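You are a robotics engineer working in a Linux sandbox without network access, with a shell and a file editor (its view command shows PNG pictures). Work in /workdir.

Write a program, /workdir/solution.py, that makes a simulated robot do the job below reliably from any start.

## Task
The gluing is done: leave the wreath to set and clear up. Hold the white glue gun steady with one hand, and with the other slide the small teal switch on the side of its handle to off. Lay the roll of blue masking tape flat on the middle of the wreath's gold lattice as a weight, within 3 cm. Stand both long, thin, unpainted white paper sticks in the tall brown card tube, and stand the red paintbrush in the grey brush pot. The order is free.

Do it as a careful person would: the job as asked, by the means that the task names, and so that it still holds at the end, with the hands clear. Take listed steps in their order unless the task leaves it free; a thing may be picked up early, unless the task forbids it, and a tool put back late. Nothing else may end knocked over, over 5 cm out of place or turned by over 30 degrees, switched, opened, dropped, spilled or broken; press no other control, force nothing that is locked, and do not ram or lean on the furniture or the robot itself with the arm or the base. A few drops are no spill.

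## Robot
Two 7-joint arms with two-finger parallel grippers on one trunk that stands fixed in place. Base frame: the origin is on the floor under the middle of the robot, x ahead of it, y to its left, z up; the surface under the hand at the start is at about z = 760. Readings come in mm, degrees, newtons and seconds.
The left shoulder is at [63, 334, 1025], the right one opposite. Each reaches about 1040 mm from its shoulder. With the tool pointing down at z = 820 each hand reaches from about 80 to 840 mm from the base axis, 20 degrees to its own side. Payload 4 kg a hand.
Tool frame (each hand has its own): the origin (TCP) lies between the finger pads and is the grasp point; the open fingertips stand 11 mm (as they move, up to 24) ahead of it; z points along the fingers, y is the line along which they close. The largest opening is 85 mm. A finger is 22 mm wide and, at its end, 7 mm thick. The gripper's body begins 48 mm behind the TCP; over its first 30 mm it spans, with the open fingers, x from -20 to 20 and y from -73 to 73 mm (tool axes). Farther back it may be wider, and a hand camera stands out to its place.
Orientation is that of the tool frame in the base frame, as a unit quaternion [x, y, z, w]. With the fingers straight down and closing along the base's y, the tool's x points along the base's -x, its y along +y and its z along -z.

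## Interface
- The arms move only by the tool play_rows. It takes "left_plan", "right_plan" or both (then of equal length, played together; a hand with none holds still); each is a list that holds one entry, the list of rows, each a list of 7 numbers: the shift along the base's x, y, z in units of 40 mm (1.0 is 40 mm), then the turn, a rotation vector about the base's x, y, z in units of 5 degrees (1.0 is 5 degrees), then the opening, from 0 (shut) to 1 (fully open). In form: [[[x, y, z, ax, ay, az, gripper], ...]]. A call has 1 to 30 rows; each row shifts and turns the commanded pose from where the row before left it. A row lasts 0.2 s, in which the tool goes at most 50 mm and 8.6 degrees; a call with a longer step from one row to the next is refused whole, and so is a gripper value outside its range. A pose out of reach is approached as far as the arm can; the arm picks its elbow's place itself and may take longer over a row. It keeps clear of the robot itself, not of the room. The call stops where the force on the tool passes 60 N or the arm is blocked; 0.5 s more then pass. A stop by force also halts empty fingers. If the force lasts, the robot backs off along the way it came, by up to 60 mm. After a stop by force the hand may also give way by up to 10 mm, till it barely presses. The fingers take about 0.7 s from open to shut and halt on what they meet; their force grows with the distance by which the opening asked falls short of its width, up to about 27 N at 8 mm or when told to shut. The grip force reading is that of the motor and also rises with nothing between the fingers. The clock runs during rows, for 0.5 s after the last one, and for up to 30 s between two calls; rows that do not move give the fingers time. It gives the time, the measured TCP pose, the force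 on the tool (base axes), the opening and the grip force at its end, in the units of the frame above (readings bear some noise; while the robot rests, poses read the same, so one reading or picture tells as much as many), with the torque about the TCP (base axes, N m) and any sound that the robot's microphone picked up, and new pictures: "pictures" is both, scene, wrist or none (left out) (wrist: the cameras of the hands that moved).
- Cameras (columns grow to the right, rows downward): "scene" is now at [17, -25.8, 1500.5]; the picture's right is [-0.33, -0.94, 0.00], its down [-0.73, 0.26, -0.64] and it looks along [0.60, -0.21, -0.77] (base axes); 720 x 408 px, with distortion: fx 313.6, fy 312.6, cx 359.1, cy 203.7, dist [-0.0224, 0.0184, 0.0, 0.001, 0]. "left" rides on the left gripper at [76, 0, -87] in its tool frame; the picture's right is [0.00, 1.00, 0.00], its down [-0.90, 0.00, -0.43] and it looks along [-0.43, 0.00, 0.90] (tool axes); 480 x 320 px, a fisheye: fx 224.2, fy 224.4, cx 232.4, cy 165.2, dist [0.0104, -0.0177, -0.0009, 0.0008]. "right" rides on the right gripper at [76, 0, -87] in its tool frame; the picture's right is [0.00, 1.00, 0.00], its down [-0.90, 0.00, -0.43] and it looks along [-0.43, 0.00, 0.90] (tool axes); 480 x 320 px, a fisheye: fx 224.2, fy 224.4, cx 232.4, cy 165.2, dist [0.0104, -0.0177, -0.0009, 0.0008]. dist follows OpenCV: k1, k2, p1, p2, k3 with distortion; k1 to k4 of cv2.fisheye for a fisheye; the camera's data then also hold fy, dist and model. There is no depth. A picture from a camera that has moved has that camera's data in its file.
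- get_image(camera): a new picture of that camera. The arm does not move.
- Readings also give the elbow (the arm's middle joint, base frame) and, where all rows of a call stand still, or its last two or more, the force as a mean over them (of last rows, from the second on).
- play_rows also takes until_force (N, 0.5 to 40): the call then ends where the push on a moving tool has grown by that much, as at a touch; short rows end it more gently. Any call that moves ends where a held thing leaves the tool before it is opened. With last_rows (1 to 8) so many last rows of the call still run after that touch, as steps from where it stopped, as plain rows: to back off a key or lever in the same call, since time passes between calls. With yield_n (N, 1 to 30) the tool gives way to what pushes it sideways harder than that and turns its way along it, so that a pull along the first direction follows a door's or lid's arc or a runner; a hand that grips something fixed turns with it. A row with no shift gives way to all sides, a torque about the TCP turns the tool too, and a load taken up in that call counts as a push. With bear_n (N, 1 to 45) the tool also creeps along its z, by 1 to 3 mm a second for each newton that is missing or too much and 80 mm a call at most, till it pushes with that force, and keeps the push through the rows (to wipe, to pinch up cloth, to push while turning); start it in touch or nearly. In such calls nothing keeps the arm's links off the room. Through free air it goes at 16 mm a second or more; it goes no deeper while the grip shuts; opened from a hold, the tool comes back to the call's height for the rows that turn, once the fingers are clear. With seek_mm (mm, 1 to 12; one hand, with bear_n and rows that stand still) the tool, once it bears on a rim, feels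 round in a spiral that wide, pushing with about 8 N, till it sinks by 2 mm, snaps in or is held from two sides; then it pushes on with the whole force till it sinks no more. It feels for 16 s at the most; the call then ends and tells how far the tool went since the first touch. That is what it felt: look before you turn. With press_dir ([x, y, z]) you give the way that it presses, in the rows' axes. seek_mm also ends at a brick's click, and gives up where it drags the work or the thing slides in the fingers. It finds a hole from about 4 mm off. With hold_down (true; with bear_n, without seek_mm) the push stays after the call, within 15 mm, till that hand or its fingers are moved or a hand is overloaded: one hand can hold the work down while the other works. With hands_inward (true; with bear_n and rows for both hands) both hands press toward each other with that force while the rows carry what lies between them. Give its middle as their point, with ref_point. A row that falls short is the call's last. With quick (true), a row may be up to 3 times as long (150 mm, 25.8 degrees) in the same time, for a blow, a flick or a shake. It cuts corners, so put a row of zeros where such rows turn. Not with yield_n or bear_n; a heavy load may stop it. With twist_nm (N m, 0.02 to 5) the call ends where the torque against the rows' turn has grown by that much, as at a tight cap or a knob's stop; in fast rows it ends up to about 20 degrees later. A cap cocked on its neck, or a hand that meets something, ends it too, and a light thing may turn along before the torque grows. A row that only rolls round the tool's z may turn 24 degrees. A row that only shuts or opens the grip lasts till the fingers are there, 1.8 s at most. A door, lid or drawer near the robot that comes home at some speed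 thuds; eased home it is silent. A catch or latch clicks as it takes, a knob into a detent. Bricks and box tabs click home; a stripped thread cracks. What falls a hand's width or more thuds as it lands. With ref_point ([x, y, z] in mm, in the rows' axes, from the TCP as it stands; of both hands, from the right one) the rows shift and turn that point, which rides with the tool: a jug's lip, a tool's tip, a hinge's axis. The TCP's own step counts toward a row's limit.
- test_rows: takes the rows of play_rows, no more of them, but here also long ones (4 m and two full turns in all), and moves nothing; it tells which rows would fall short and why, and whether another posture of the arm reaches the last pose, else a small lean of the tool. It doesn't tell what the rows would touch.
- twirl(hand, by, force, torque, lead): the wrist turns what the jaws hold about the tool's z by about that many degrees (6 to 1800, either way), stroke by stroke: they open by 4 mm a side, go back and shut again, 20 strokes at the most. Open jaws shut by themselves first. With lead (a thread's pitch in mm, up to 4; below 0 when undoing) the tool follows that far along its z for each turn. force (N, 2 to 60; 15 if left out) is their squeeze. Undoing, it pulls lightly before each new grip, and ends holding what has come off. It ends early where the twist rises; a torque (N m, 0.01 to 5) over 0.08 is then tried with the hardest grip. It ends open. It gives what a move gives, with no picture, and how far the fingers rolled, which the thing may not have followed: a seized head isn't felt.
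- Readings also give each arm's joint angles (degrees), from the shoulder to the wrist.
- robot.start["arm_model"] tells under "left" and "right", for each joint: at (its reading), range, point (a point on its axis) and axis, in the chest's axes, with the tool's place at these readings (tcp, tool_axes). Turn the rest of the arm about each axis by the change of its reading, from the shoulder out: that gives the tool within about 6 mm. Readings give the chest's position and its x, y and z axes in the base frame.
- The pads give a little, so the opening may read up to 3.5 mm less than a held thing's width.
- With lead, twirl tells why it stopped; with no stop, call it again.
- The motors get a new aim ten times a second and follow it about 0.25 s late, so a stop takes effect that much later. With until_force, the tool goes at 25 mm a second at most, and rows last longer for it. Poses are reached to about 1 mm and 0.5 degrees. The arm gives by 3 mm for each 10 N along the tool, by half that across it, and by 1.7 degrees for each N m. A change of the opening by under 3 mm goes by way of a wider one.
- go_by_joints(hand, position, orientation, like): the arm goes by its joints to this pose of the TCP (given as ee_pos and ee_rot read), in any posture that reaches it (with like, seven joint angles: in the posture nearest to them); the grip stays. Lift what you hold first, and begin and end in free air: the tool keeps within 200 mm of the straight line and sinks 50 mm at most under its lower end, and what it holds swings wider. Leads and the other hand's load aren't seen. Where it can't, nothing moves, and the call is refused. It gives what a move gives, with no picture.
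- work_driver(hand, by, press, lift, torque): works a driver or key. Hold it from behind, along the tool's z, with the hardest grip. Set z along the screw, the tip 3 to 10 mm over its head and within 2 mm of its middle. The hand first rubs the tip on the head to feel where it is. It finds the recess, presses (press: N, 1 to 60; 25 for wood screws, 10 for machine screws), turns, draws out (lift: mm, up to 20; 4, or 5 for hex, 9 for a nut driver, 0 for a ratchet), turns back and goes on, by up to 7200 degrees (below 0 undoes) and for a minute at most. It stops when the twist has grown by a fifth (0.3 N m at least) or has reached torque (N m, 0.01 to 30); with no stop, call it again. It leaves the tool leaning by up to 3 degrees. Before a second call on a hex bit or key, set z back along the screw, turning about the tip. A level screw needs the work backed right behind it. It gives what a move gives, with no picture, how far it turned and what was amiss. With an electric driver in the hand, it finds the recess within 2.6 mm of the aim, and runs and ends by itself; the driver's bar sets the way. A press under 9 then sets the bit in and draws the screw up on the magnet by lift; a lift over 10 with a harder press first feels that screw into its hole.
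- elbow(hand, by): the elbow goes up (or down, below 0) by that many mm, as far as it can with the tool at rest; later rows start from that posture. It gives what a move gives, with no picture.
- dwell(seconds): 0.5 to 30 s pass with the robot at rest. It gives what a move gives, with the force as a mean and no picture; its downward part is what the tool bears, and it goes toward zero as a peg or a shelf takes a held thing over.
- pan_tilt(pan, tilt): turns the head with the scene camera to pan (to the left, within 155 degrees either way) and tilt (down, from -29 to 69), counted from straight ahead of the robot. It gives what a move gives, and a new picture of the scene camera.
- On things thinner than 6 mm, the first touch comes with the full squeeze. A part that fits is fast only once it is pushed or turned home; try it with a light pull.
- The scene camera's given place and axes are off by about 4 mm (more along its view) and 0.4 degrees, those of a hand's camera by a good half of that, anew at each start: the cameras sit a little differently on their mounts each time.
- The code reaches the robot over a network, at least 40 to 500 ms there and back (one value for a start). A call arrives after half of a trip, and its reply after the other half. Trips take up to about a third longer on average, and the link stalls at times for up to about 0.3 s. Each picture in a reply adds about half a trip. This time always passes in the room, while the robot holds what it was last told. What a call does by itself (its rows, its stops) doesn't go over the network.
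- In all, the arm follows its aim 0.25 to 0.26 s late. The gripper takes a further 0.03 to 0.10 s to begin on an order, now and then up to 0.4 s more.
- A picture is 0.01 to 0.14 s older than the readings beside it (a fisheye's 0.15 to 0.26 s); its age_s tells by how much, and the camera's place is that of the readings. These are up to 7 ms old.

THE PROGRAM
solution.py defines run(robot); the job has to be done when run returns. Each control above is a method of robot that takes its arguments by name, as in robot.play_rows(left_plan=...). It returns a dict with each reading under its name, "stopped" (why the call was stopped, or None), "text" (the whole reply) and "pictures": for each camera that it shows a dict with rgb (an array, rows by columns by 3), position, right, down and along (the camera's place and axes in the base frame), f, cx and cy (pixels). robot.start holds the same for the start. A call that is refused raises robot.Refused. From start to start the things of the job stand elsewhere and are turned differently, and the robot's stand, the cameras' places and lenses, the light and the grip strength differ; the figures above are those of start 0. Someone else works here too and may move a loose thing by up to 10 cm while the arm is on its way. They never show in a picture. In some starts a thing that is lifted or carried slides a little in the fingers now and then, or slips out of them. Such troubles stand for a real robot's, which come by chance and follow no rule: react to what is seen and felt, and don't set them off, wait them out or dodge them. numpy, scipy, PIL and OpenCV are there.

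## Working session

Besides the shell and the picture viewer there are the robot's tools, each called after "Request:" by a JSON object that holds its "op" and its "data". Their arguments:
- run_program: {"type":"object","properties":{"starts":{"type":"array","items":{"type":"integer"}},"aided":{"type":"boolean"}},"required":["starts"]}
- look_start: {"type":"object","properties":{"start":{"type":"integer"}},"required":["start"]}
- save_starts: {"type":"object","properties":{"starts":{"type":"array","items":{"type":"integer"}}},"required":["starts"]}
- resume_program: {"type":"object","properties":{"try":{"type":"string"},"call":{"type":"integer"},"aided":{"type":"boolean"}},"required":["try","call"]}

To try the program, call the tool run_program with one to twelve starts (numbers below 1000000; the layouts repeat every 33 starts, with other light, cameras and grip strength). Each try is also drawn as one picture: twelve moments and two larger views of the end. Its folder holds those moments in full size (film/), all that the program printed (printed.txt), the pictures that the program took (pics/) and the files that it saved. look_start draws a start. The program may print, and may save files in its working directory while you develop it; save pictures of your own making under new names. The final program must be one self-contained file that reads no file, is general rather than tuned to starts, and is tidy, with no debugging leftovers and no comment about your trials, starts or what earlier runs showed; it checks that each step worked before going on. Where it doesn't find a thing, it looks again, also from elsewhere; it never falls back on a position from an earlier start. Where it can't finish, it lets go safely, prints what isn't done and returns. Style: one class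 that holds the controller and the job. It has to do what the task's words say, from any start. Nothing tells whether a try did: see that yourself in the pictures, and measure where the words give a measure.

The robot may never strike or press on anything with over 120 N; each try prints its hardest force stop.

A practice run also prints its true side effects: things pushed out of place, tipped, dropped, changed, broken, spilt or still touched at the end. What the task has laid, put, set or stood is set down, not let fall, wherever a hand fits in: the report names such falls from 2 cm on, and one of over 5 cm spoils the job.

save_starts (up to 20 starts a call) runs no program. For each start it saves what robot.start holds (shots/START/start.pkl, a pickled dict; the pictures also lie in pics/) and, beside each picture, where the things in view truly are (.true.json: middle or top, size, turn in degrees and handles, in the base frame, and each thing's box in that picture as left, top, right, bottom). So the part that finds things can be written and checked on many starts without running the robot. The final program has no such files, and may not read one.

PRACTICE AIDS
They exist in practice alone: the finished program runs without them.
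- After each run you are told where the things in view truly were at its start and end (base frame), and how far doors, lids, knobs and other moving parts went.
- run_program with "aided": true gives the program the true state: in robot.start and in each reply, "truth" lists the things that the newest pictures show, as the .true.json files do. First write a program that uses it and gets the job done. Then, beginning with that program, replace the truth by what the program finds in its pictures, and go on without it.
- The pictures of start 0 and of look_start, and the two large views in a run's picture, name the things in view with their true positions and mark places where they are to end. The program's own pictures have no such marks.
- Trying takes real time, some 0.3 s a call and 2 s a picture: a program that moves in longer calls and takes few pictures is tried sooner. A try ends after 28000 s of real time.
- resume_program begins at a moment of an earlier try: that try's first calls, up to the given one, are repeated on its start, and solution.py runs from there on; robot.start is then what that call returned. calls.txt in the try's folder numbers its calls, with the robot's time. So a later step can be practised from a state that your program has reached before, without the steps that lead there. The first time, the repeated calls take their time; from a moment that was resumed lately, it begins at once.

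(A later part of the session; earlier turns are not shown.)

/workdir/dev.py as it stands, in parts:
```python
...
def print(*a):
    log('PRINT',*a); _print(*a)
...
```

View /workdir/m1.png

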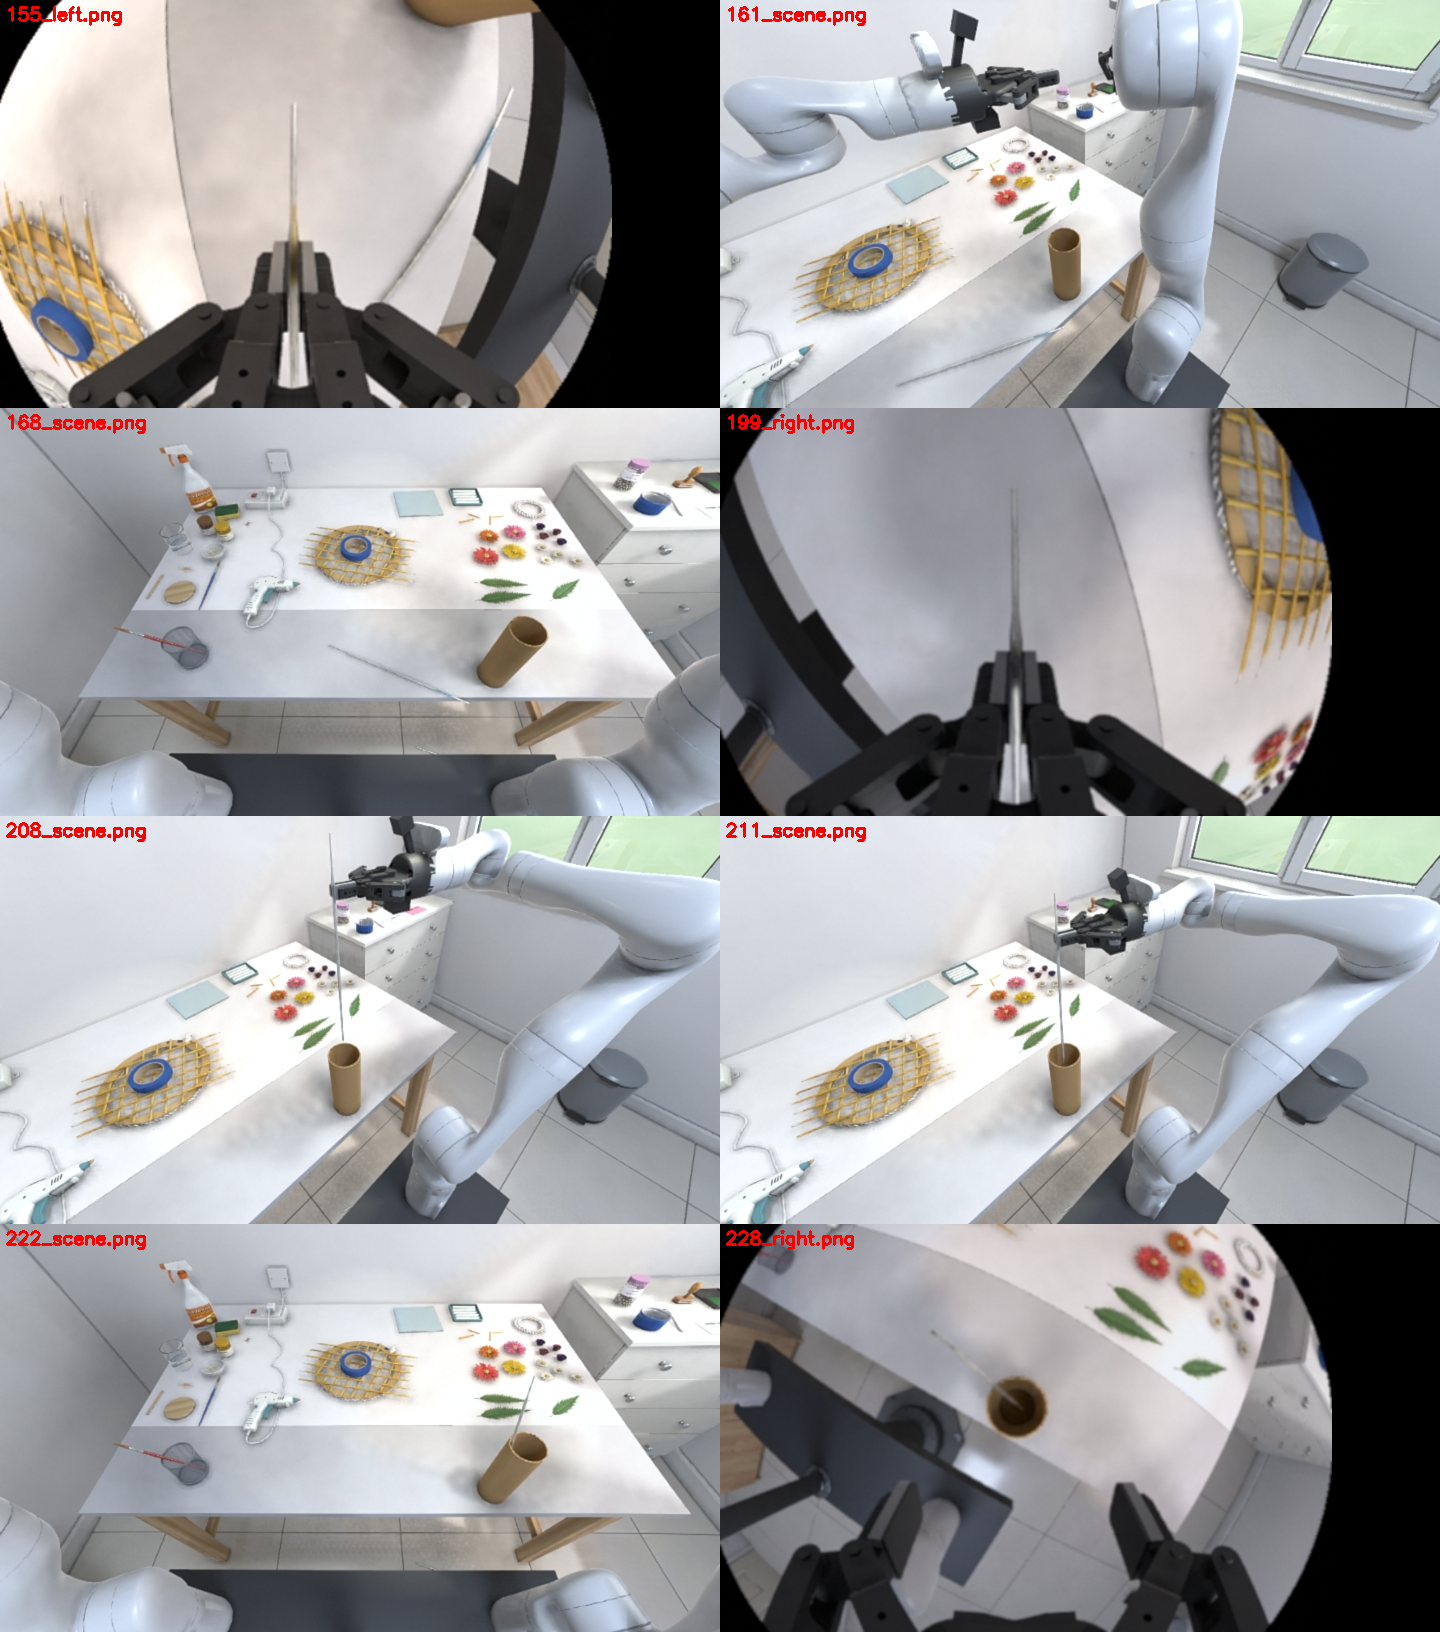

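```bash
cd /workdir; cat mk.sh; ls src; cat src/*dev* 2>/dev/null | head -80; cat runs/032_start1046/pics/155_left.json | head -c 600; echo; cat runs/032_start1046/pics/161_scene.json | head -c 600
```

```text
#!/bin/bash
cd /workdir; cat $(ls src/[a-y]*_*.py | LC_ALL=C sort) dev.py $1 > solution.py; python3 -m py_compile solution.py
a_head.py
b_geom.py
bb_shapes.py
c_vision.py
cc_find.py
d_ctrl.py
e_job.py
{"position": [483.2, -259.3, 987.4], "right": [-0.9998, 0.0219, -0.0016], "down": [0.0191, 0.9034, 0.4284], "along": [0.0108, 0.4283, -0.9035], "f": 224.2, "cx": 232.4, "cy": 165.2, "fy": 224.4, "dist": [0.0104, -0.0177, -0.0009, 0.0008], "model": "fisheye", "age_s": 0.206}
{"position": [3.8, -59.8, 1512.4], "right": [-0.7062, -0.708, 0.0], "down": [-0.4734, 0.4722, -0.7436], "along": [0.5265, -0.5251, -0.6686], "f": 290.4, "cx": 359.1, "cy": 203.7, "fy": 289.5, "dist": [-0.0224, 0.0184, 0.0, 0.001, 0], "model": "radial", "age_s": 0.032}
```

```bash
cd /workdir; cat dev.py; ./mk.sh
```

```text
import pickle, time as _time
def log(*a):
    with open('log.txt','a') as f: f.write(' '.join(map(str,a))+'\n')
_print=print
def print(*a):
    log('PRINT',*a); _print(*a)
class Dev(WreathJob):
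    verbose = True
    ncall = 0
    def call(self, control, **a):
        r = WreathJob.call(self, control, **a)
        self.ncall += 1
        Dev.me = self
        self.watch_truth(r)
        hand = a.get('hand') or ('left' if 'left_plan' in a else 'right' if 'right_plan' in a else None)
        if hand and self.verbose:
            extra = {k: v for k, v in a.items() if k not in ('hand', 'left_plan', 'right_plan', 'position', 'orientation', 'like')}
            s = f"#{self.ncall} t={r['time']} {control[:4]} {hand[0]} {r[hand+'_ee_pos']} F{r[hand+'_force']} w{r[hand+'_gripper_width']} g{r[hand+'_grasp_force']} {extra or ''}"
            if 'like' in a: s += f" dq={np.abs(self.joints(hand)-a['like']).max():.1f} dp={np.linalg.norm(self.pose(hand)[0]-a['position']):.1f} J{np.round(self.joints(hand)).astype(int).tolist()}" + (f" LIKE{np.round(a['like']).astype(int).tolist()}" if np.abs(self.joints(hand)-a['like']).max()>10 else '')
            if r['stopped']: s += ' touch' if 'as much as was asked' in r['stopped'] else ' STOP ' + str(r['stopped'])
            snd = [l for l in r['text'].split('\n') if 'sound' in l or 'heard' in l]
            log(s, *snd)
        return r
    def true(self, name):
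        return [t for t in self.state.get('truth', []) if t['name'] == name]
    nshot = 0
    last = None
    def record(self, what, picture):
        if picture is self.last: return self.nshot
        self.last = picture; self.nshot += 1
        p = {k: v for k, v in picture.items() if k not in ('light', 'colour', *TINTS)}; p['rgb'] = cv2.imencode('.png', picture['rgb'])[1]
        pickle.dump(dict(what=what, picture=p, truth=self.state.get('truth'), call=self.ncall,
                         poses={h: self.pose(h) for h in HANDS}, joints={h: self.joints(h) for h in HANDS}, widths={h: self.width(h) for h in HANDS}),
                    open('rec_%03d_%s.pkl' % (self.nshot, what.replace(' ', '_')), 'wb'))
        return self.nshot
    def watch_truth(self, r): pass
def _fmt(x):
    if isinstance(x, dict): return '%s a%.1f' % (_fmt(x['switch']), x['angle'])
    if isinstance(x, tuple): return ' ; '.join(map(_fmt, x))
    if isinstance(x, list): return ' & '.join(map(_fmt, x))
    if isinstance(x, np.ndarray): return str(np.round(x[..., :2] if x.ndim > 1 else x).astype(int).tolist()).replace(' ', '')
    return '%.1f' % x if isinstance(x, float) else str(x)
def _wrap(name):
    f = globals()[name]
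    def g(picture, *a):
        DBG.clear(); x = f(picture, *a)
        tag = a[0] if a and isinstance(a[0], str) else ''
        n = Dev.me.record((name + ' ' + tag).strip(), picture)
        log('  ?', n, 'hand' if picture['model'] == 'fisheye' else 'head', name, tag, _fmt(x), 'q', *['%.2f' % q for q in DBG])
        return x
    globals()[name] = g
DBG = globals().get('DBG', [])
for _n in 'find_table find_holder find_wreath find_tape follow_tape find_gun shows_trigger find_dot find_rods follow_rod held_top held_swing find_standing rod_aside'.split(): _wrap(_n)
def run(robot):
    Dev(robot).run()
```

Request:
{"op": "run_program", "data": {"starts": [1046], "aided": true}}

```text
start 1046: the program ran to its end; ended at 477 s after 225 calls; force stops 0; side effects: none; picture: runs/033_start1046/film.png
truly, at the start (base frame, mm): glue gun middle [628.0, 286.0, 779.0], turned -89.0 degrees; masking tape middle [822.0, -336.0, 772.0], turned -161.0 degrees; lattice top [834.0, 12.0, 788.0], turned -90.0 degrees; unpainted paper stick middle [366.0, -91.0, 763.0], turned 65.0 degrees; tall card tube middle [361.0, -359.0, 870.0], turned 164.0 degrees; unpainted paper stick middle [480.0, -50.0, 763.0], turned -90.0 degrees; art brush middle [524.0, -70.0, 765.0], turned 95.0 degrees; brush pot middle [416.0, 482.0, 809.0], turned 167.0 degrees
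truly, at the end (base frame, mm): glue gun middle [628.0, 285.0, 778.0], turned -88.0 degrees; masking tape middle [838.0, 17.0, 801.0], turned -126.0 degrees; lattice top [834.0, 12.0, 788.0], turned -90.0 degrees; unpainted paper stick middle [361.0, -391.0, 970.0], turned -112.0 degrees; tall card tube middle [361.0, -359.0, 870.0], turned 164.0 degrees; unpainted paper stick middle [355.0, -389.0, 968.0], turned -105.0 degrees; art brush middle [411.0, 511.0, 857.0], turned 103.0 degrees; brush pot middle [416.0, 482.0, 809.0], turned 167.0 degrees
truly, parts that move: first fern leaf tip turns from -60 (shut) to 60 (open) degrees: -0 at the start, -0 to -0 on the way, -0 at the end; first fern leaf middle turns from -60 (shut) to 60 (open) degrees: 0 at the start, 0 to 0 on the way, 0 at the end; second fern leaf tip turns from -60 (shut) to 60 (open) degrees: -0 at the start, -0 to -0 on the way, -0 at the end; second fern leaf middle turns from -60 (shut) to 60 (open) degrees: -0 at the start, -0 to -0 on the way, -0 at the end; third fern leaf middle turns from -60 (shut) to 60 (open) degrees: 0 at the start, 0 to 0 on the way, 0 at the end; glue gun trigger turns from 0 (shut) to 20 (open) degrees: -0 at the start, -0 to -0 on the way, -0 at the end; glue gun switch slides from 0 (shut) to 7 (open) mm: 7 at the start, -0 to 7 on the way, -0 at the end; wire stand turns from 0 (shut) to 115 (open) degrees: 0 at the start, 0 to 0 on the way, 0 at the end
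stand_rods: the left hand has lost what it held
All done.
```

```bash
cd /workdir; grep -n "" runs/033_start1046/log.txt | awk -F: '$1>=125' | cut -d: -f2- | cut -c1-200 | sed -n 1,110p
```

```text
#124 t=254.2 play l [484.7, -184.5, 797.8] F[-0.2, -0.2, 0.6] w29.6 g0.0 {'until_force': 3}
#125 t=256.4 play l [484.3, -185.7, 783.6] F[0.6, -0.7, 0.3] w30.1 g0.2 {'until_force': 2.0} touch
#126 t=257.4 play l [484.4, -185.9, 785.3] F[0.2, -0.4, 0.5] w29.9 g0.0 
#127 t=259.1 play l [484.4, -185.9, 785.5] F[0.2, -0.6, -0.1] w5.5 g27.7 
#128 t=261.1 play l [484.8, -185.0, 900.4] F[-0.1, 0.9, 0.3] w5.5 g28.3 
  ? 23 hand held_top stick 68.0 q
#131 t=265.9 go_b l [525.4, -344.8, 1256.2] F[-0.5, 0.5, -0.3] w5.5 g27.8  dq=0.8 dp=0.7 J[32, 43, -38, 42, -3, 43, 40]
#132 t=268.5 go_b l [608.6, -238.1, 1393.4] F[-0.6, 0.4, -0.9] w5.5 g27.8  dq=0.7 dp=0.7 J[13, 37, -43, 49, -34, 32, 66]
#133 t=270.5 go_b l [367.5, -342.9, 1362.4] F[0.9, 0.2, -0.2] w5.5 g28.3  dq=1.0 dp=0.8 J[21, 41, -53, 60, -55, 41, 86]
#134 t=271.4 play l [366.2, -341.6, 1363.4] F[0.4, -0.1, 0.8] w5.5 g28.3 {'until_force': 3}
  ? 24 head find_holder tube [359,-363,760] q 0.76
  ? 24 head held_swing stick -0.0 q 0.98
#137 t=277.8 play l [368.5, -344.4, 1281.3] F[0.3, 0.0, -0.3] w5.5 g27.9 {'until_force': 3}
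  ? 25 head find_holder tube [359,-362,760] q 0.74
  ? 25 head held_swing stick -0.0 q 0.91
#140 t=286.0 play l [365.1, -340.7, 1144.1] F[-0.5, -0.1, -0.3] w5.5 g27.7 {'until_force': 3}
#141 t=288.1 play l [360.5, -371.7, 1130.0] F[0.5, 0.2, -0.1] w5.5 g28.2 {'until_force': 3}
#142 t=290.7 play l [360.7, -371.4, 1108.1] F[-0.1, -0.9, -0.6] w5.5 g27.0 {'until_force': 2.0} touch
#143 t=292.3 play l [360.8, -371.4, 1108.2] F[0.1, -0.4, 1.1] w23.9 g0.0 
#144 t=294.0 play l [377.9, -304.1, 1134.7] F[-0.4, 0.0, -0.9] w23.9 g0.1 
#145 t=295.9 play l [380.4, -304.8, 1217.1] F[-0.1, -0.6, -0.2] w23.9 g0.1 
#146 t=297.7 go_b l [472.9, -283.3, 1273.4] F[0.1, 0.5, -0.2] w23.9 g0.0  dq=0.7 dp=0.5 J[10, 41, -54, 67, -45, 36, 95]
#147 t=301.1 go_b l [669.1, 134.5, 1183.3] F[0.3, 0.4, 1.3] w23.9 g0.1  dq=1.7 dp=0.7 J[-4, 25, -15, 63, -24, 64, 46]
#148 t=304.5 go_b l [419.6, 620.3, 1270.1] F[-0.4, 0.6, -0.5] w23.9 g0.1  dq=1.4 dp=0.5 J[-17, 9, 27, 59, -3, 92, -3]
  ? 26 head find_table  [[298,1100],[-820,736]] q
  ? 26 head find_holder tube [361,-362,760] q 0.80
  ? 26 head find_holder pot [412,471,760] q 0.82
  ? 26 head find_rods stick [[277,-279],[450,91]] q 0.78
#151 t=313.3 play r [420.0, -619.8, 1269.9] F[-0.3, -0.9, 0.5] w85.1 g0.0 
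#152 t=316.4 go_b r [438.0, -611.7, 1157.7] F[0.4, 0.2, -0.6] w85.1 g0.0  dq=0.6 dp=0.6 J[-25, 19, 17, 64, -3, 93, 7]
#153 t=319.1 go_b r [427.5, -600.0, 1087.7] F[-0.2, -0.2, 0.2] w85.1 g0.1  dq=2.1 dp=0.4 J[-52, 26, -22, 68, 5, 93, 11]
#154 t=321.8 go_b r [405.3, -589.5, 1093.4] F[-0.8, 0.4, 0.0] w85.1 g0.0  dq=3.1 dp=0.2 J[-80, 32, -60, 72, 12, 92, 15]
#155 t=324.6 go_b r [355.2, -591.9, 1182.2] F[-0.2, 0.4, -0.8] w85.1 g0.0  dq=1.6 dp=0.3 J[-110, 39, -104, 76, 22, 91, 18]
#156 t=326.9 go_b r [325.7, -382.9, 1235.6] F[0.6, 0.4, -0.1] w85.1 g0.1  dq=0.5 dp=0.5 J[-120, 28, -134, 85, 14, 94, 19]
  ? 27 hand find_holder tube [360,-360,760] q 0.69
  ? 27 hand find_standing stick [360,-360,760] ; 258.5 q 0.69 0.66 16.00
#159 t=331.2 go_b r [401.6, -501.8, 1231.9] F[-0.6, 0.4, -0.1] w84.9 g0.0  dq=1.3 dp=0.3 J[-98, 21, -97, 71, 18, 95, 0]
#160 t=333.8 go_b r [419.7, -619.8, 1269.6] F[0.5, 0.6, -1.0] w85.4 g0.1  dq=3.1 dp=0.5 J[-75, 16, -59, 57, 22, 95, -20]
#161 t=335.6 play l [420.0, 620.1, 1270.1] F[-0.4, -0.7, -0.8] w29.9 g0.1 
#162 t=339.3 go_b l [566.6, 332.2, 1081.1] F[0.1, 0.8, -0.3] w29.9 g0.1  dq=1.9 dp=0.4 J[8, 20, 9, 77, 2, 74, -57]
#163 t=343.0 go_b l [419.6, 27.1, 903.8] F[-0.8, -0.5, -0.2] w29.9 g0.1  dq=1.8 dp=0.7 J[33, 30, -11, 94, 7, 56, -111]
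  ? 28 hand follow_rod stick [[279,-276],[451,93]] q 0.65
#166 t=346.4 play l [422.4, 30.8, 902.8] F[0.0, -0.7, 0.3] w29.9 g0.1 
#167 t=351.3 play l [419.6, 29.1, 799.6] F[0.3, -0.6, -0.1] w29.9 g0.0 {'until_force': 3}
#168 t=353.5 play l [419.9, 29.3, 783.7] F[0.1, 0.0, 0.1] w29.9 g0.0 {'until_force': 2.0} touch
#169 t=354.4 play l [419.8, 28.4, 785.1] F[-0.8, -1.1, 0.1] w29.9 g0.1 
#170 t=356.2 play l [420.2, 28.6, 785.5] F[0.8, 0.2, 1.2] w5.5 g27.8 
#171 t=357.2 play l [420.3, 29.0, 805.4] F[0.3, 1.0, -0.8] w5.5 g27.4 
#172 t=358.5 play l [455.7, 27.8, 810.1] F[-0.4, -0.2, -0.3] w5.5 g27.6 
#173 t=359.6 play l [496.6, 29.3, 815.9] F[0.7, -0.7, -0.1] w5.5 g27.9 
#174 t=361.4 play l [495.7, 29.3, 899.6] F[-0.1, 0.5, -0.3] w5.5 g27.6 
  ? 29 hand held_top stick 69.0 q
PRINT stand_rods: the left hand has lost what it held
#177 t=364.7 play l [495.9, 29.0, 900.5] F[-0.3, 0.6, 0.4] w22.0 g0.1 
#178 t=368.3 go_b l [592.3, 352.3, 1088.8] F[-1.1, -0.8, -0.3] w22.0 g0.2  dq=1.3 dp=0.7 J[6, 23, 8, 70, 2, 77, -54]
#179 t=371.8 go_b l [420.1, 620.0, 1270.5] F[0.3, 0.3, -0.1] w22.0 g0.1  dq=2.0 dp=0.5 J[-18, 9, 26, 59, -4, 93, -3]
  ? 30 head find_table  [[298,1100],[-820,736]] q
  ? 30 head find_holder tube [361,-361,760] q 0.79
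  ? 30 head find_holder pot [412,471,760] q 0.82
  ? 30 head find_rods stick [[343,-288],[524,78]] q 0.83
#182 t=379.4 play l [420.2, 619.9, 1270.2] F[-0.5, -0.2, -0.4] w29.9 g0.1 
#183 t=382.9 go_b l [593.4, 345.5, 1089.6] F[0.3, -0.7, -0.3] w29.9 g0.0  dq=1.5 dp=0.7 J[7, 24, 9, 70, 2, 78, -54]
#184 t=386.4 go_b l [492.5, 15.1, 904.2] F[0.2, -0.1, -0.4] w29.9 g0.1  dq=2.5 dp=0.5 J[31, 38, -8, 80, 6, 62, -104]
  ? 31 hand follow_rod stick [[340,-288],[521,78]] q 0.62
#187 t=389.6 play l [491.6, 15.6, 904.2] F[-0.6, 0.9, 0.3] w29.9 g0.1 
#188 t=394.5 play l [487.0, 16.4, 797.1] F[0.4, -0.2, -0.2] w29.9 g0.1 {'until_force': 3}
#189 t=396.6 play l [488.5, 16.1, 783.5] F[-1.0, 1.0, 0.9] w29.9 g0.0 {'until_force': 2.0} touch
#190 t=397.6 play l [487.7, 15.9, 784.4] F[0.5, 0.6, 0.3] w29.9 g0.0 
#191 t=399.4 play l [488.4, 15.7, 784.5] F[0.4, -0.5, 1.2] w5.6 g28.3 
#192 t=401.3 play l [488.0, 14.9, 901.0] F[0.0, 0.5, -0.1] w5.6 g27.8 
  ? 32 hand held_top stick 78.0 q
#195 t=408.3 go_b l [679.6, 106.2, 920.1] F[0.0, 0.4, -0.3] w5.6 g28.1  dq=0.4 dp=0.5 J[11, 42, -7, 72, -8, 50, -19]
#196 t=414.0 go_b l [474.8, -341.0, 1371.5] F[0.1, 0.7, -0.6] w5.6 g28.2  dq=0.9 dp=0.5 J[24, 42, -41, 49, -56, 41, 73]
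#197 t=415.6 go_b l [377.7, -342.2, 1362.9] F[-0.2, 0.7, -0.5] w5.6 g27.6  dq=3.0 dp=0.5 J[22, 41, -49, 58, -58, 43, 87]
#198 t=416.5 play l [376.4, -342.7, 1362.8] F[0.2, 0.6, 0.7] w5.6 g27.6 {'until_force': 3}
  ? 33 head find_holder tube [359,-363,760] q 0.75
  ? 33 head held_swing stick -0.8 q 0.79
#201 t=422.9 play l [378.2, -343.2, 1283.1] F[0.7, -0.2, 0.1] w5.6 g27.4 {'until_force': 3}
  ? 34 head find_holder tube [360,-363,760] q 0.72
  ? 34 head held_swing stick -0.9 q 0.82
#204 t=431.2 play l [378.1, -343.2, 1144.4] F[-1.0, 0.5, 0.9] w5.6 g28.4 {'until_force': 3}
#205 t=433.0 play l [370.3, -364.3, 1128.1] F[-0.1, -1.2, 0.1] w5.6 g27.6 {'until_force': 3}
#206 t=436.3 play l [370.7, -364.2, 1097.5] F[0.6, 0.6, 0.9] w5.6 g28.3 {'until_force': 2.0} touch
#207 t=437.9 play l [370.7, -364.1, 1097.7] F[-0.1, -0.4, -0.5] w23.9 g0.0 
#208 t=439.6 play l [389.9, -296.0, 1122.0] F[0.7, 0.5, 0.1] w23.9 g0.0 
#209 t=441.5 play l [389.4, -297.5, 1216.7] F[0.3, 0.8, 0.2] w23.9 g0.0 
#210 t=443.7 go_b l [483.4, -196.9, 1257.0] F[-0.5, 0.3, -0.1] w23.9 g0.0  dq=2.0 dp=0.5 J[4, 27, -44, 78, -49, 38, 98]
#211 t=447.3 go_b l [642.2, 198.2, 1207.8] F[-0.1, 1.1, -0.2] w23.9 g0.1  dq=1.6 dp=0.4 J[-7, 18, -10, 68, -26, 66, 48]
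#212 t=450.8 go_b l [419.7, 619.9, 1269.8] F[0.0, -0.6, 0.2] w23.9 g0.0  dq=1.5 dp=0.4 J[-18, 9, 26, 59, -4, 93, -3]
  ? 35 head find_table  [[298,1100],[-820,736]] q
  ? 35 head find_holder tube [362,-362,760] q 0.77
  ? 35 head find_holder pot [412,471,760] q 0.83
  ? 35 head find_rods stick None q
#215 t=459.1 play r [420.0, -619.8, 1270.0] F[-0.5, 0.0, -0.1] w85.4 g0.0 
#216 t=461.6 go_b r [376.9, -604.0, 1202.6] F[0.2, 0.2, 0.0] w85.4 g0.0  dq=3.3 dp=0.5 J[-99, 25, -87, 69, 22, 94, -16]
#217 t=464.1 go_b r [300.4, -572.7, 1209.9] F[-0.2, 0.0, -0.9] w85.4 g0.0  dq=1.2 dp=0.2 J[-124, 38, -121, 82, 27, 94, -16]
#218 t=466.2 go_b r [318.7, -359.8, 1234.9] F[-0.3, -0.2, -0.5] w85.4 g0.1  dq=3.0 dp=0.4 J[-125, 26, -148, 89, 21, 93, -19]
  ? 36 hand find_holder tube [361,-360,760] q 0.69
  ? 36 hand find_standing stick [361,-360,760] ; 256.0 & 269.0 q 0.69 0.71 26.00
#221 t=470.6 go_b r [370.2, -521.5, 1228.6] F[-0.4, 0.6, -0.4] w85.4 g0.0  dq=1.4 dp=0.5 J[-112, 24, -110, 77, 22, 93, -24]
#222 t=473.4 go_b r [347.7, -697.5, 1204.4] F[0.1, 0.9, 0.1] w85.4 g0.0  dq=3.8 dp=0.7 J[-96, 23, -70, 64, 23, 92, -30]
#223 t=475.2 go_b r [420.4, -619.8, 1269.7] F[-0.2, -0.2, 0.2] w84.5 g0.0  dq=2.9 dp=0.5 J[-76, 16, -59, 57, 22, 95, -20]
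  ? 37 head find_table  [[298,1100],[-820,736]] q
  ? 37 head find_holder tube [361,-362,760] q 0.78
  ? 37 head find_holder pot [412,471,760] q 0.83
  ? 37 head find_wreath  [831,5,788] q 0.82
  ? 37 head find_tape  [840,13,788] q 0.63
PRINT All done.
```

```bash
cd /workdir; cp final_v4.py solution.py; (python3 -m pycodestyle --max-line-length=120 solution.py || python3 -m pyflakes solution.py) 2>&1 | head; sed -n 130,224p solution.py; sed -n 280,606p solution.py
```

```text
python3.13: No module named pycodestyle
python3.13: No module named pyflakes
    joints = np.atleast_2d(joints)
    spin = np.tile(np.eye(3), (len(joints), 1, 1))
    shift = np.tile(arm["chest"], (len(joints), 1))
    points, axes = [], []
    for point, axis, angle in zip(arm["point"], unit(arm["axis"]), np.radians(joints - arm["at"]).T):
        points.append(spin @ point + shift)
        axes.append(spin @ axis)
        k = cross_matrix(axis)
        spin = spin @ (np.eye(3) + np.sin(angle)[:, None, None] * k + (1 - np.cos(angle))[:, None, None] * (k @ k))
        shift = points[-1] - spin @ point
    return np.stack(points, 1), np.stack(axes, 1), spin @ arm["tcp"] + shift, spin @ arm["tool_axes"].T


def converge(arm, joints, position, axes, rounds=6):
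    """Take rows of joint angles to their poses by the least motion; also tells which got there."""
    for done in range(rounds + 1):
        points, hinges, tcp, tool = forward(arm, joints)
        twist = Rotation.from_matrix(axes @ tool.transpose(0, 2, 1)).as_rotvec()
        error = np.hstack([(position - tcp) / 300, twist])
        if done == rounds:
            return joints, np.linalg.norm(error, axis=1) < 0.003
        jacobian = np.concatenate([np.cross(hinges, tcp[:, None] - points) / 300, hinges], 2)
        normal = jacobian.transpose(0, 2, 1) @ jacobian + 1e-3 * np.eye(6)
        step = np.degrees(jacobian @ np.linalg.solve(normal, error[..., None]))[..., 0]
        joints = joints + step / np.maximum(1, np.abs(step).max(1, keepdims=True) / 20)


def postures(arm, pose):
    """Rough joint angles for a pose, for elbows all the way from inward over up to outward."""
    points, hinges, _, straight_tool = (part[0] for part in forward(arm, np.zeros(7)))
    sense = np.sign(hinges.sum(1))
    span = pose[0] - WRIST_TO_TCP * pose[1][:, 2] - points[1]
    length = np.linalg.norm(span)
    if not 250 < length < UPPER_ARM + FOREARM - 4:
        return np.empty((0, 7))
    along = (UPPER_ARM ** 2 - FOREARM ** 2 + length ** 2) / (2 * length)
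    side = unit(np.cross(span, UP))
    swivel = np.radians(np.arange(-82.0, 83.0, 15.0))[:, None]
    out = np.cos(swivel) * unit(np.cross(side, span)) + np.sin(swivel) * side
    elbow = along * unit(span) + np.sqrt(UPPER_ARM ** 2 - along ** 2) * out
    upper, fore = unit(elbow), unit(span - elbow)
    hinge = unit(np.cross(upper, fore))
    upper_frame, fore_frame = (np.stack([np.cross(hinge, link), hinge, link], 2) for link in (upper, fore))
    wrist = fore_frame.transpose(0, 2, 1) @ pose[1] @ straight_tool.T
    joints = np.column_stack([Rotation.from_matrix(upper_frame).as_euler("ZYZ", degrees=True),
                              np.degrees(np.arccos((upper * fore).sum(1))),
                              Rotation.from_matrix(wrist).as_euler("ZYZ", degrees=True)])
    flipped = joints * [1, 1, 1, 1, 1, -1, 1] + [0, 0, 0, 0, 180, 0, 180]
    return (np.vstack([joints, flipped]) * sense + 180) % 360 - 180


def arm_balls(arm, joints, carried):
    """Balls that cover the arm's links, then those carried in the tool frame: centres and radii."""
    points, _, tcp, tool = forward(arm, joints)
    centres = [np.linspace(points[:, a], points[:, b], count + 1, axis=1)[:, 1:] for a, b, count, _ in LINK_BALLS]
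    centres.append(tcp[:, None] + carried[:, :3] @ tool.transpose(0, 2, 1))
    radii = [np.full(count, radius) for _, _, count, radius in LINK_BALLS] + [carried[:, 3]]
    return np.concatenate(centres, 1), np.concatenate(radii)


# ---------------------------------------------------------------- the ways of the tool

def on_gun(gun, spot):
    """A spot given in the gun's frame: from the switch toward the barrel, away from the nozzle, and its z."""
    return at_height(gun["switch"], 0) + turn(UP, gun["angle"]) @ spot


def handle_path(gun, flip, lean, roll):
    """The way to a grip on the end of the gun's handle, leaning and rolled away from the other hand."""
    up_handle = gun["angle"] + HANDLE_BEARING
    axes = turn(heading(up_handle), -roll) @ tool_axes(up_handle + 180 * flip, -lean if flip else lean)
    tips_below = np.abs(axes[2]) @ [FINGER_WIDTH / 2, 26, FINGERTIP - 1]
    grip = at_height(on_gun(gun, HANDLE_GRIP), TABLE + 3 + tips_below)
    return [(grip - back * axes[:, 2], axes) for back in (110, 50, 0)]


def switch_path(gun, skew, lean):
    """The way of the shut fingertips' lower edge to just above the handle, and on over the switch."""
    axes = tool_axes(gun["angle"] + 90 - skew, lean)
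    return [(on_gun(gun, [0, along, SWITCH_TOP + 6]) - axes @ [-FINGER_WIDTH / 2, 0, FINGERTIP + back], axes)
            for along, back in ((-10, 65), (-10, 0), (8, 0))]


def tape_pinch(centre, facing, lean, side):
    """The pose that pinches the wall of the roll lying on centre, on its left (side 1) or right (-1)."""
    axes = tool_axes(facing, lean)
    wall = (TAPE_OUTER + TAPE_INNER) / 2 - 2
    lowest_edge = centre + 5 * UP + side * wall * heading(facing + 90) + (lean - 38) / 2.5 * heading(facing)
    return lowest_edge - axes @ [-FINGER_WIDTH / 2, 0, FINGERTIP], axes


def way_down(pose, height):
    return [shifted(pose, share * height * UP) for share in (1, 0.5, 0)]



def project(picture, points):
    """The pixels at which a picture shows these points."""
    offsets = points - np.asarray(picture["position"])
    x, y, z = (offsets @ np.asarray(picture[axis]) for axis in ("right", "down", "along"))
    k = picture["dist"]
    if picture["model"] == "fisheye":
        radius = np.hypot(x, y) + 1e-9
        angle = np.minimum(np.arctan2(radius, z), 1.5)
        scale = angle * np.polyval([*k[::-1], 1], angle ** 2) / radius
        u, v = x * scale, y * scale
    else:
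        x, y = (np.clip(part / np.maximum(z, 1), -1.6, 1.6) for part in (x, y))
        square = x * x + y * y
        scale = np.polyval([k[4], k[1], k[0], 1], square)
        u = x * scale + 2 * k[2] * x * y + k[3] * (square + 2 * x * x)
        v = y * scale + 2 * k[3] * x * y + k[2] * (square + 2 * y * y)
    return picture["f"] * u + picture["cx"], picture["fy"] * v + picture["cy"]


def read_colours(picture):
    """Adds layers to a picture: its lightness and colourfulness (logarithms) and its tints (0 to 1)."""
    logs = np.log(picture["rgb"].astype(np.float32) + 10)
    light = logs.mean(2)
    chroma = logs[..., [0, 2]] - logs[..., [1]]
    chroma -= np.median(chroma[(light >= np.percentile(light, 40)) & (light <= np.percentile(light, 80))], 0)
    colour = np.linalg.norm(chroma, axis=2)
    layers = {"light": light, "colour": colour}
    for name, (red, blue) in TINTS.items():
        along, across = chroma @ [red, blue], np.abs(chroma @ [blue, -red])
        layers[name] = np.clip((along - 1.3 * across) / (red ** 2 + blue ** 2), 0, 1)
    return {**picture, **layers}


def sample(picture, layer, points):
    """A layer's values at these points; NaN where they are out of view."""
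    columns, rows = project(picture, points)
    return ndimage.map_coordinates(picture[layer], [rows, columns], order=1, cval=np.nan)


def best_fit(score, *spans, rounds=3):
    """Search a grid over these spans, then ever finer ones round its best point. Gives that and its score."""
    for _ in range(rounds + 1):
        grid = np.stack(np.meshgrid(*spans, indexing="ij"), -1).reshape(-1, len(spans))
        scores = np.concatenate([score(part) for part in np.array_split(grid, len(grid) // 2000 + 1)])
        best = grid[np.argmax(scores)]
        spans = [value + (span[1] - span[0]) * np.linspace(-1, 1, 7) for value, span in zip(best, spans)]
    return best, scores.max()


def search_spans(near, reach, step):
    """Spans of x and y round a place, or over the whole table where there is none."""
    if near is None:
        return [np.arange(low, high, step) for low, high in REACH]
    return [value + np.arange(-reach, reach + 1, step) for value in near[:2]]


def edge_score(picture, layer, points, normals, margins, contrast):
    """For rows of points on an edge, how well a layer falls off across it by this contrast."""
    falls = [sample(picture, layer, points - margin * normals) - sample(picture, layer, points + margin * normals)
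             for margin in margins]
    return np.nan_to_num(np.clip(np.array(falls) / contrast, -0.5, 1)).mean((0, 2))


def line_score(picture, layer, points, across, contrast):
    """For rows of points on a line, how well a layer stands out there from the like ground to both sides."""
    middle, *sides = (sample(picture, layer, points + step * across) for step in (0, -1, 1))
    ridge = np.abs(middle - np.mean(sides, 0)) - np.abs(np.subtract(*sides)) / 2
    return np.nan_to_num(np.clip(ridge / contrast, -0.3, 1)).mean(1)


def line_end(picture, start, along, across, length):
    """How far a fine line that passes through start runs on from there, up to this length."""
    ahead, aside = np.arange(length + 1.0), np.arange(-20.0, 20.1, 0.5)
    light = np.nan_to_num(sample(picture, "light", start + ahead[:, None, None] * along + aside[:, None] * across))
    fine = ndimage.uniform_filter1d(np.abs(ndimage.gaussian_filter(light, (2.5, 2), order=(0, 2))), 11) + 1e-5
    line = fine[:, np.argmax(fine[:30].mean(0) * (np.abs(aside) < 5))]
    between = np.sqrt(np.percentile(fine, 35) * np.percentile(line[:30], 30))      # the ground's and the line's
    return ahead[np.argmax(np.cumsum(np.clip(np.log(line / between), -0.8, 0.3)))]


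def circle(centres, radius, count=24):
    """Points on a level circle round each centre, and their outward normals."""
    normals = np.array([heading(angle) for angle in np.arange(count) * 360 / count])
    return centres[:, None] + radius * normals, normals


def outline(picture, centres, radius, height):
    """Points on the outline of a cylinder that stands on each centre, and their outward normals."""
    offsets = (centres - picture["position"])[:, None] * [1, 1, 0]
    walls = int(height / 28)
    angles = np.radians([*np.arange(7.5, 360, 15), *[90] * walls, *[270] * walls])[:, None]
    normals = np.cos(angles) * unit(offsets) + np.sin(angles) * np.cross(UP, unit(offsets))
    rises = height * ((offsets * normals).sum(2) > -radius)        # where the wall shows, the outline is its foot
    rises[:, 24:] = np.tile((np.arange(walls) + 0.5) / max(walls, 1) * height, 2)
    return centres[:, None] + radius * normals + rises[..., None] * UP, normals


def on_level(places, z):
    return np.column_stack([places[:, :2], np.full(len(places), z)])


def peaks(values, apart, least):
    """The indices of the local maxima above least, the highest first."""
    found = np.argwhere((values == ndimage.maximum_filter(values, apart)) & (values > least))
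    return found[np.argsort(-values[tuple(found.T)])]


def mean_along(values, first, last):
    """For each row, the mean of the rows that lie from first to last beyond it."""
    total = np.cumsum(values, 0)
    low, high = (np.clip(np.arange(len(values)) + round(end), 0, len(values) - 1) for end in (first, last))
    return (total[high] - total[low]) / (round(last) - round(first))


def weigh_along(parts, step):
    """The weighted sum of such means, for parts given as (values, first mm, last mm, weight)."""
    return sum(weight * mean_along(values, first / step, last / step) for values, first, last, weight in parts)


def beside(values, gap):
    return np.roll(values, round(gap), 1), np.roll(values, -round(gap), 1)


def thin(values, gap):
    """By how much each value stands out from those to its left and right."""
    return values - sum(beside(values, gap)) / 2


def brush_look(step, red, tan):
    """How well a brush fits that ends at each place: a red handle, a bare ferrule, brown bristles."""
    red, tan = thin(red, 14 / step), thin(tan, 14 / step)
    parts = [(red, -195, -56, 0.8), (red, -86, -56, 0.3), (np.abs(red), -52, 10, -0.8), (tan, -30, -3, 0.5)]
    return weigh_along(parts, step)


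def stick_look(step, light, colour):
    """How well a stick fits that ends at each place: a fine colourless line with the same ground on both sides."""
    across, along = np.ones((1, int(7 / step) * 2 + 1), np.uint8), np.ones((int(60 / step) + 1, 1), np.uint8)
    colour = np.maximum(colour, cv2.morphologyEx(cv2.dilate(colour, across), cv2.MORPH_OPEN, along))
    fine = cv2.morphologyEx(light, cv2.MORPH_CLOSE, across) - cv2.morphologyEx(light, cv2.MORPH_OPEN, across)
    fine = np.clip(cv2.GaussianBlur(fine, (0, 0), 2 / step) / 0.06, 0, 1) * np.clip(2 - colour / 0.1, 0, 1)
    line = thin(fine, 14 / step)
    more = np.maximum(line, 0)
    parts = [(line, -408, 0, 0.8), (line, -40, 0, 0.2), (more, 4, 50, -0.35), (more, -458, -412, -0.35)]
    border = mean_along(np.clip(np.subtract(*beside(light, 9 / step)), -0.12, 0.12), -408 / step, 0)
    return weigh_along(parts, step) - 4 * np.abs(border)


def rod_matches(picture, kind, origin, size, step, angles, reach=np.inf, bounds=None):
    """Match a lying rod in a square round origin, within bounds of x and y, its top end within reach of origin.

    Gives (score, ends) for the best matches, the best first; the ends are its foot and its top.
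    """
    look, names = (brush_look, ("red", "tan")) if kind == "brush" else (stick_look, ("light", "colour"))
    count = int(size / step)
    offsets = np.moveaxis(np.mgrid[-count:count + 1, -count:count + 1] * step, 0, -1)
    points = origin + offsets @ LEVEL
    inside = bounds is None or np.all((points[..., :2] > bounds[:, 0]) & (points[..., :2] < bounds[:, 1]), axis=2)
    views = [np.nan_to_num(sample(picture, name, points)).astype(np.float32) * inside for name in names]
    too_far = 0.2 * (np.linalg.norm(offsets, axis=2) / reach) ** 4
    matches = []
    for angle in angles:
        spin = cv2.getRotationMatrix2D((count, count), -float(angle), 1)
        score = look(step, *(cv2.warpAffine(view, spin, view.shape) for view in views)) - too_far
        along, across = heading(angle), heading(angle + 90)
        for _ in range(3):
            row, column = np.unravel_index(np.argmax(score), score.shape)
            top = origin + offsets[row, column] @ [along, across]
            matches.append((score[row, column], np.array([top - RODS[kind]["length"] * along, top])))
            score[:, max(0, column - round(12 / step)):column + round(12 / step)] = -np.inf
    return sorted(matches, key=lambda match: -match[0])


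# ---------------------------------------------------------------- finding things
# Each finder gives None where it isn't sure; near is where the thing was seen last.

def find_holder(picture, holder, near=None, least=None):
    """The middle of the foot of the brown tube or of the grey pot, which has a mesh wall, a dark floor and a rim."""
    def score(places):
        centres, height = on_level(places, TABLE), HOLDER_HEIGHT[holder]
        points, normals = outline(picture, centres, HOLDER_RADIUS, height)
        if holder == "tube":
            return edge_score(picture, "tan", points, normals, (3, 7), 0.8)
        rim, outward = circle(centres + height * UP, HOLDER_RADIUS - 2, 32)
        colour = np.nan_to_num(sample(picture, "colour", points - 12 * normals), nan=1)
        return (0.5 * edge_score(picture, "light", points + normals, normals, (3,), -0.1)
                + 0.2 * edge_score(picture, "light", *circle(centres, HOLDER_RADIUS + 3), (6, 14), -0.2)
                + 0.3 * line_score(picture, "light", rim, 5 * outward, 0.06) - 0.4 * np.median(colour, axis=1))

    place, quality = best_fit(score, *search_spans(near, 120, 5))
    return at_height(place, TABLE) if quality > (least or (0.5 if holder == "tube" else 0.61)) else None


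def find_wreath(picture, near=None):
    """The middle of the lattice's top, from both edges of the card ring."""
    def score(places):
        centres = on_level(places, LATTICE_TOP)
        outer, inner = (edge_score(picture, "tan", *circle(centres, radius, 40), (3, 7, 12), contrast)
                        for radius, contrast in ((WREATH_RADIUS, 0.8), (WREATH_RADIUS - 26, -0.8)))
        return outer + inner / 2

    place, quality = best_fit(score, *search_spans(near, 120, 10))
    return at_height(place, LATTICE_TOP) if quality > (0.45 if near is None else 0.3) else None


def tape_score(picture, centres):
    outer = edge_score(picture, "blue", *outline(picture, centres, TAPE_OUTER, TAPE_HEIGHT), (1, 3, 6), 0.7)
    inner = edge_score(picture, "blue", *circle(centres + TAPE_HEIGHT * UP, TAPE_INNER + 3), (1, 3, 6), -0.7)
    return (outer + inner) / 2


def find_tape(picture, wreath):
    """The middle of the roll's underside, on the table or on the wreath."""
    def resting(places):
        beyond = np.linalg.norm(places - wreath[:2], axis=1) - WREATH_RADIUS
        return np.column_stack([places, np.interp(beyond, [0, 1.5 * TAPE_OUTER], [LATTICE_TOP, TABLE])])

    place, quality = best_fit(lambda places: tape_score(picture, resting(places)), *search_spans(None, 0, 5))
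    return resting(place[None])[0] if quality > 0.33 else None


def follow_tape(picture, near):
    """The same from close by, where the roll's size in the picture tells how high it lies."""
    def centres(fits):      # from where the line of sight meets the level of near, and the height
        sights = on_level(fits, near[2] + TAPE_HEIGHT) - picture["position"]
        return picture["position"] + sights * (1 + (fits[:, 2:] - near[2]) / sights[:, 2:]) - TAPE_HEIGHT * UP

    fit, quality = best_fit(lambda fits: tape_score(picture, centres(fits)), *search_spans(near, 120, 5),
                            TABLE + np.arange(0.0, 43.0, 7))
    x, y, z = centres(fit[None])[0]
    return np.array([x, y, z if z > TABLE + 9 else TABLE]) if quality > 0.4 else None


def find_gun(picture):
    """The glue gun's frame, from its teal parts: the trigger, the cone of the nozzle and the switch."""
    sides = np.roll(TRIGGER, -1, 0) - TRIGGER
    edge = on_level(np.vstack([TRIGGER + share * sides for share in (0.15, 0.38, 0.62, 0.85)]), TRIGGER_TOP)
    outward = np.tile(np.cross(unit(on_level(sides, 0)), UP), (4, 1))
    middle = at_height(TRIGGER.mean(0), 0)
    parts = [(edge, outward, 0.5), (*circle(CONE[None], 8, 8), 0.35),
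             (*circle((SWITCH_TOP - 2) * UP[None], 4, 8), 0.15)]

    def score(frames):
        spins, total = Rotation.from_euler("z", -frames[:, 2:], degrees=True).as_matrix(), 0
        for points, normals, weight in parts:
            spots, normals = on_level(frames, 0)[:, None] + (points - middle) @ spins, normals @ spins
            if points is edge:      # where the trigger's side shows, its outline is the lower edge
                spots[..., 2] -= TRIGGER_DEPTH * (((picture["position"] - spots) * normals).sum(2) > 0)
            total += weight * edge_score(picture, "teal", spots, normals, (2, 5), 0.9)
        return total

    places = np.stack(np.meshgrid(*search_spans(None, 0, 3.0), indexing="ij"), -1)
    teal = np.nan_to_num(sample(picture, "teal", places @ LEVEL + TRIGGER_TOP * UP))
    fits = [best_fit(score, *search_spans(places[tuple(peak)], 12, 4), np.arange(-180.0, 180.0, 6))
            for peak in peaks(ndimage.gaussian_filter(teal, 4), 15, 0.15)[:4]]
    frame, quality = max(fits, key=lambda fit: fit[1], default=(None, 0))
    if quality < 0.35:
        return None
    return {"switch": at_height(frame[:2] - (turn(UP, frame[2]) @ middle)[:2], SWITCH_TOP), "angle": frame[2]}


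def shows_trigger(picture, gun):
    """Whether the teal trigger is where this frame of the gun puts it."""
    spots = np.linspace(on_gun(gun, [0, -26, TRIGGER_TOP]), on_gun(gun, [-30, -23, TRIGGER_TOP]), 8)
    return np.nan_to_num(sample(picture, "teal", spots)).mean() > 0.6


def find_dot(picture, layer, near, radius, contrast):
    """The middle of a dot that stands out by this contrast, level with near and close to it."""
    def score(places):
        return edge_score(picture, layer, *circle(on_level(places, near[2]), radius, 12), (1, 2, 3), contrast)

    place, quality = best_fit(score, *search_spans(near, 13, 1.0), rounds=1)
    return at_height(place, near[2]) if quality > 0.62 else None


def find_table(picture):
    """The bounds of x and y of the table top within the arms' reach; beyond an edge the picture is darker."""
    def edge(outward, first, last, along):
        places = np.arange(first, last, 2.0)
        points = places[:, None, None] * outward + along[:, None] * np.abs(np.cross(UP, outward)) + TABLE * UP
        light = sample(picture, "light", points)
        found = peaks(np.percentile(np.nan_to_num(light[:-4] - light[4:]), 30, axis=1), 9, 0.1)
        return places[found.min() + 1] if len(found) else last

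    (near, far), (right, left) = REACH
    near = -edge(heading(180), -450, -near, np.arange(-450.0, 451.0, 10))
    along = near + np.arange(20.0, 500.0, 10)
    return np.array([[near, far], [-edge(heading(-90), 500, -right, along), edge(heading(90), 500, left, along)]])


def find_rods(picture, kind, table, mouth=None):
    """The ends (foot, top) of such rods that lie on the table within reach, the surest first.

    mouth is the middle of the holder's mouth if rods may stand in it; what seems to lie there is left out.
    """
    def meets_mouth(ends):
        sights = unit(np.linspace(*(ends + [[-150], [150]] * unit(ends[1] - ends[0])), 140) - picture["position"])
        return np.linalg.norm(np.cross(sights, mouth - picture["position"]), axis=1).min() < HOLDER_RADIUS + 10

    origin = at_height(table.mean(1), TABLE + RODS[kind]["radius"])
    angles = np.arange(0, 180, 1.25) if kind == "stick" else np.arange(0, 360, 3.0)
    rods, least = [], 0.55
    for score, ends in rod_matches(picture, kind, origin, 870, 3.0, angles, bounds=table):
        if score < least:
            break
        spots = np.linspace(*ends, 40)
        if np.linalg.norm(spots[:, :2], axis=1).min() > ARMS_LENGTH or mouth is not None and meets_mouth(ends):
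            continue
        if all(np.mean(distance.cdist(spots, np.linspace(*rod, 80)).min(1) < 15) < 0.35 for rod in rods):
            rods.append(ends)
            least = max(least, score - 0.22)
    return rods or None


def follow_rod(picture, kind, near):
    """The ends of a lying rod, seen from close above its top end. The brush may prove to lie the other way round."""
    picture = {**picture, "colour": 0.4 * picture["colour"]}       # from so close, a stick shows coloured print
    matches = [rod_matches(picture, kind, top, 270, 1.0, bearing(top - foot) + np.arange(-20, 21.0), reach=110)[0]
               for foot, top in ([near, near[::-1]] if kind == "brush" else [near])]
    score, ends = max(matches, key=lambda match: match[0])
    if kind == "stick":
        along = unit(ends[1] - ends[0])
        ends = ends + (line_end(picture, ends[1] - 120 * along, along, np.cross(UP, along), 180) - 120) * along
    return ends if score > RODS[kind]["clear"] else None
```

```bash
cd /workdir; cat final.sh; grep -nE "open\(|pickle|truth|DBG|start [0-9]|trial|earlier|TODO|debug" solution.py; python3 - <<'E'
L=open('/workdir/solution.py').read().split('\n')
print([i+1 for i in range(2,len(L)) if L[i].startswith('    ') and L[i-1]=='' and L[i-2]==''], max(map(len,L)))
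E
```

```text
#!/bin/bash
# builds the finished program from src
cd /workdir
cat $(ls src/[a-y]*_*.py | LC_ALL=C sort) | grep -v '^ *DBG' > solution.py
printf '\n\ndef run(robot):\n    WreathJob(robot).run()\n' >> solution.py
python3 -m py_compile solution.py; grep -n DBG solution.py; awk 'length>120{print FILENAME": "FNR": "length}' solution.py; wc -l solution.py
[937] 120
```

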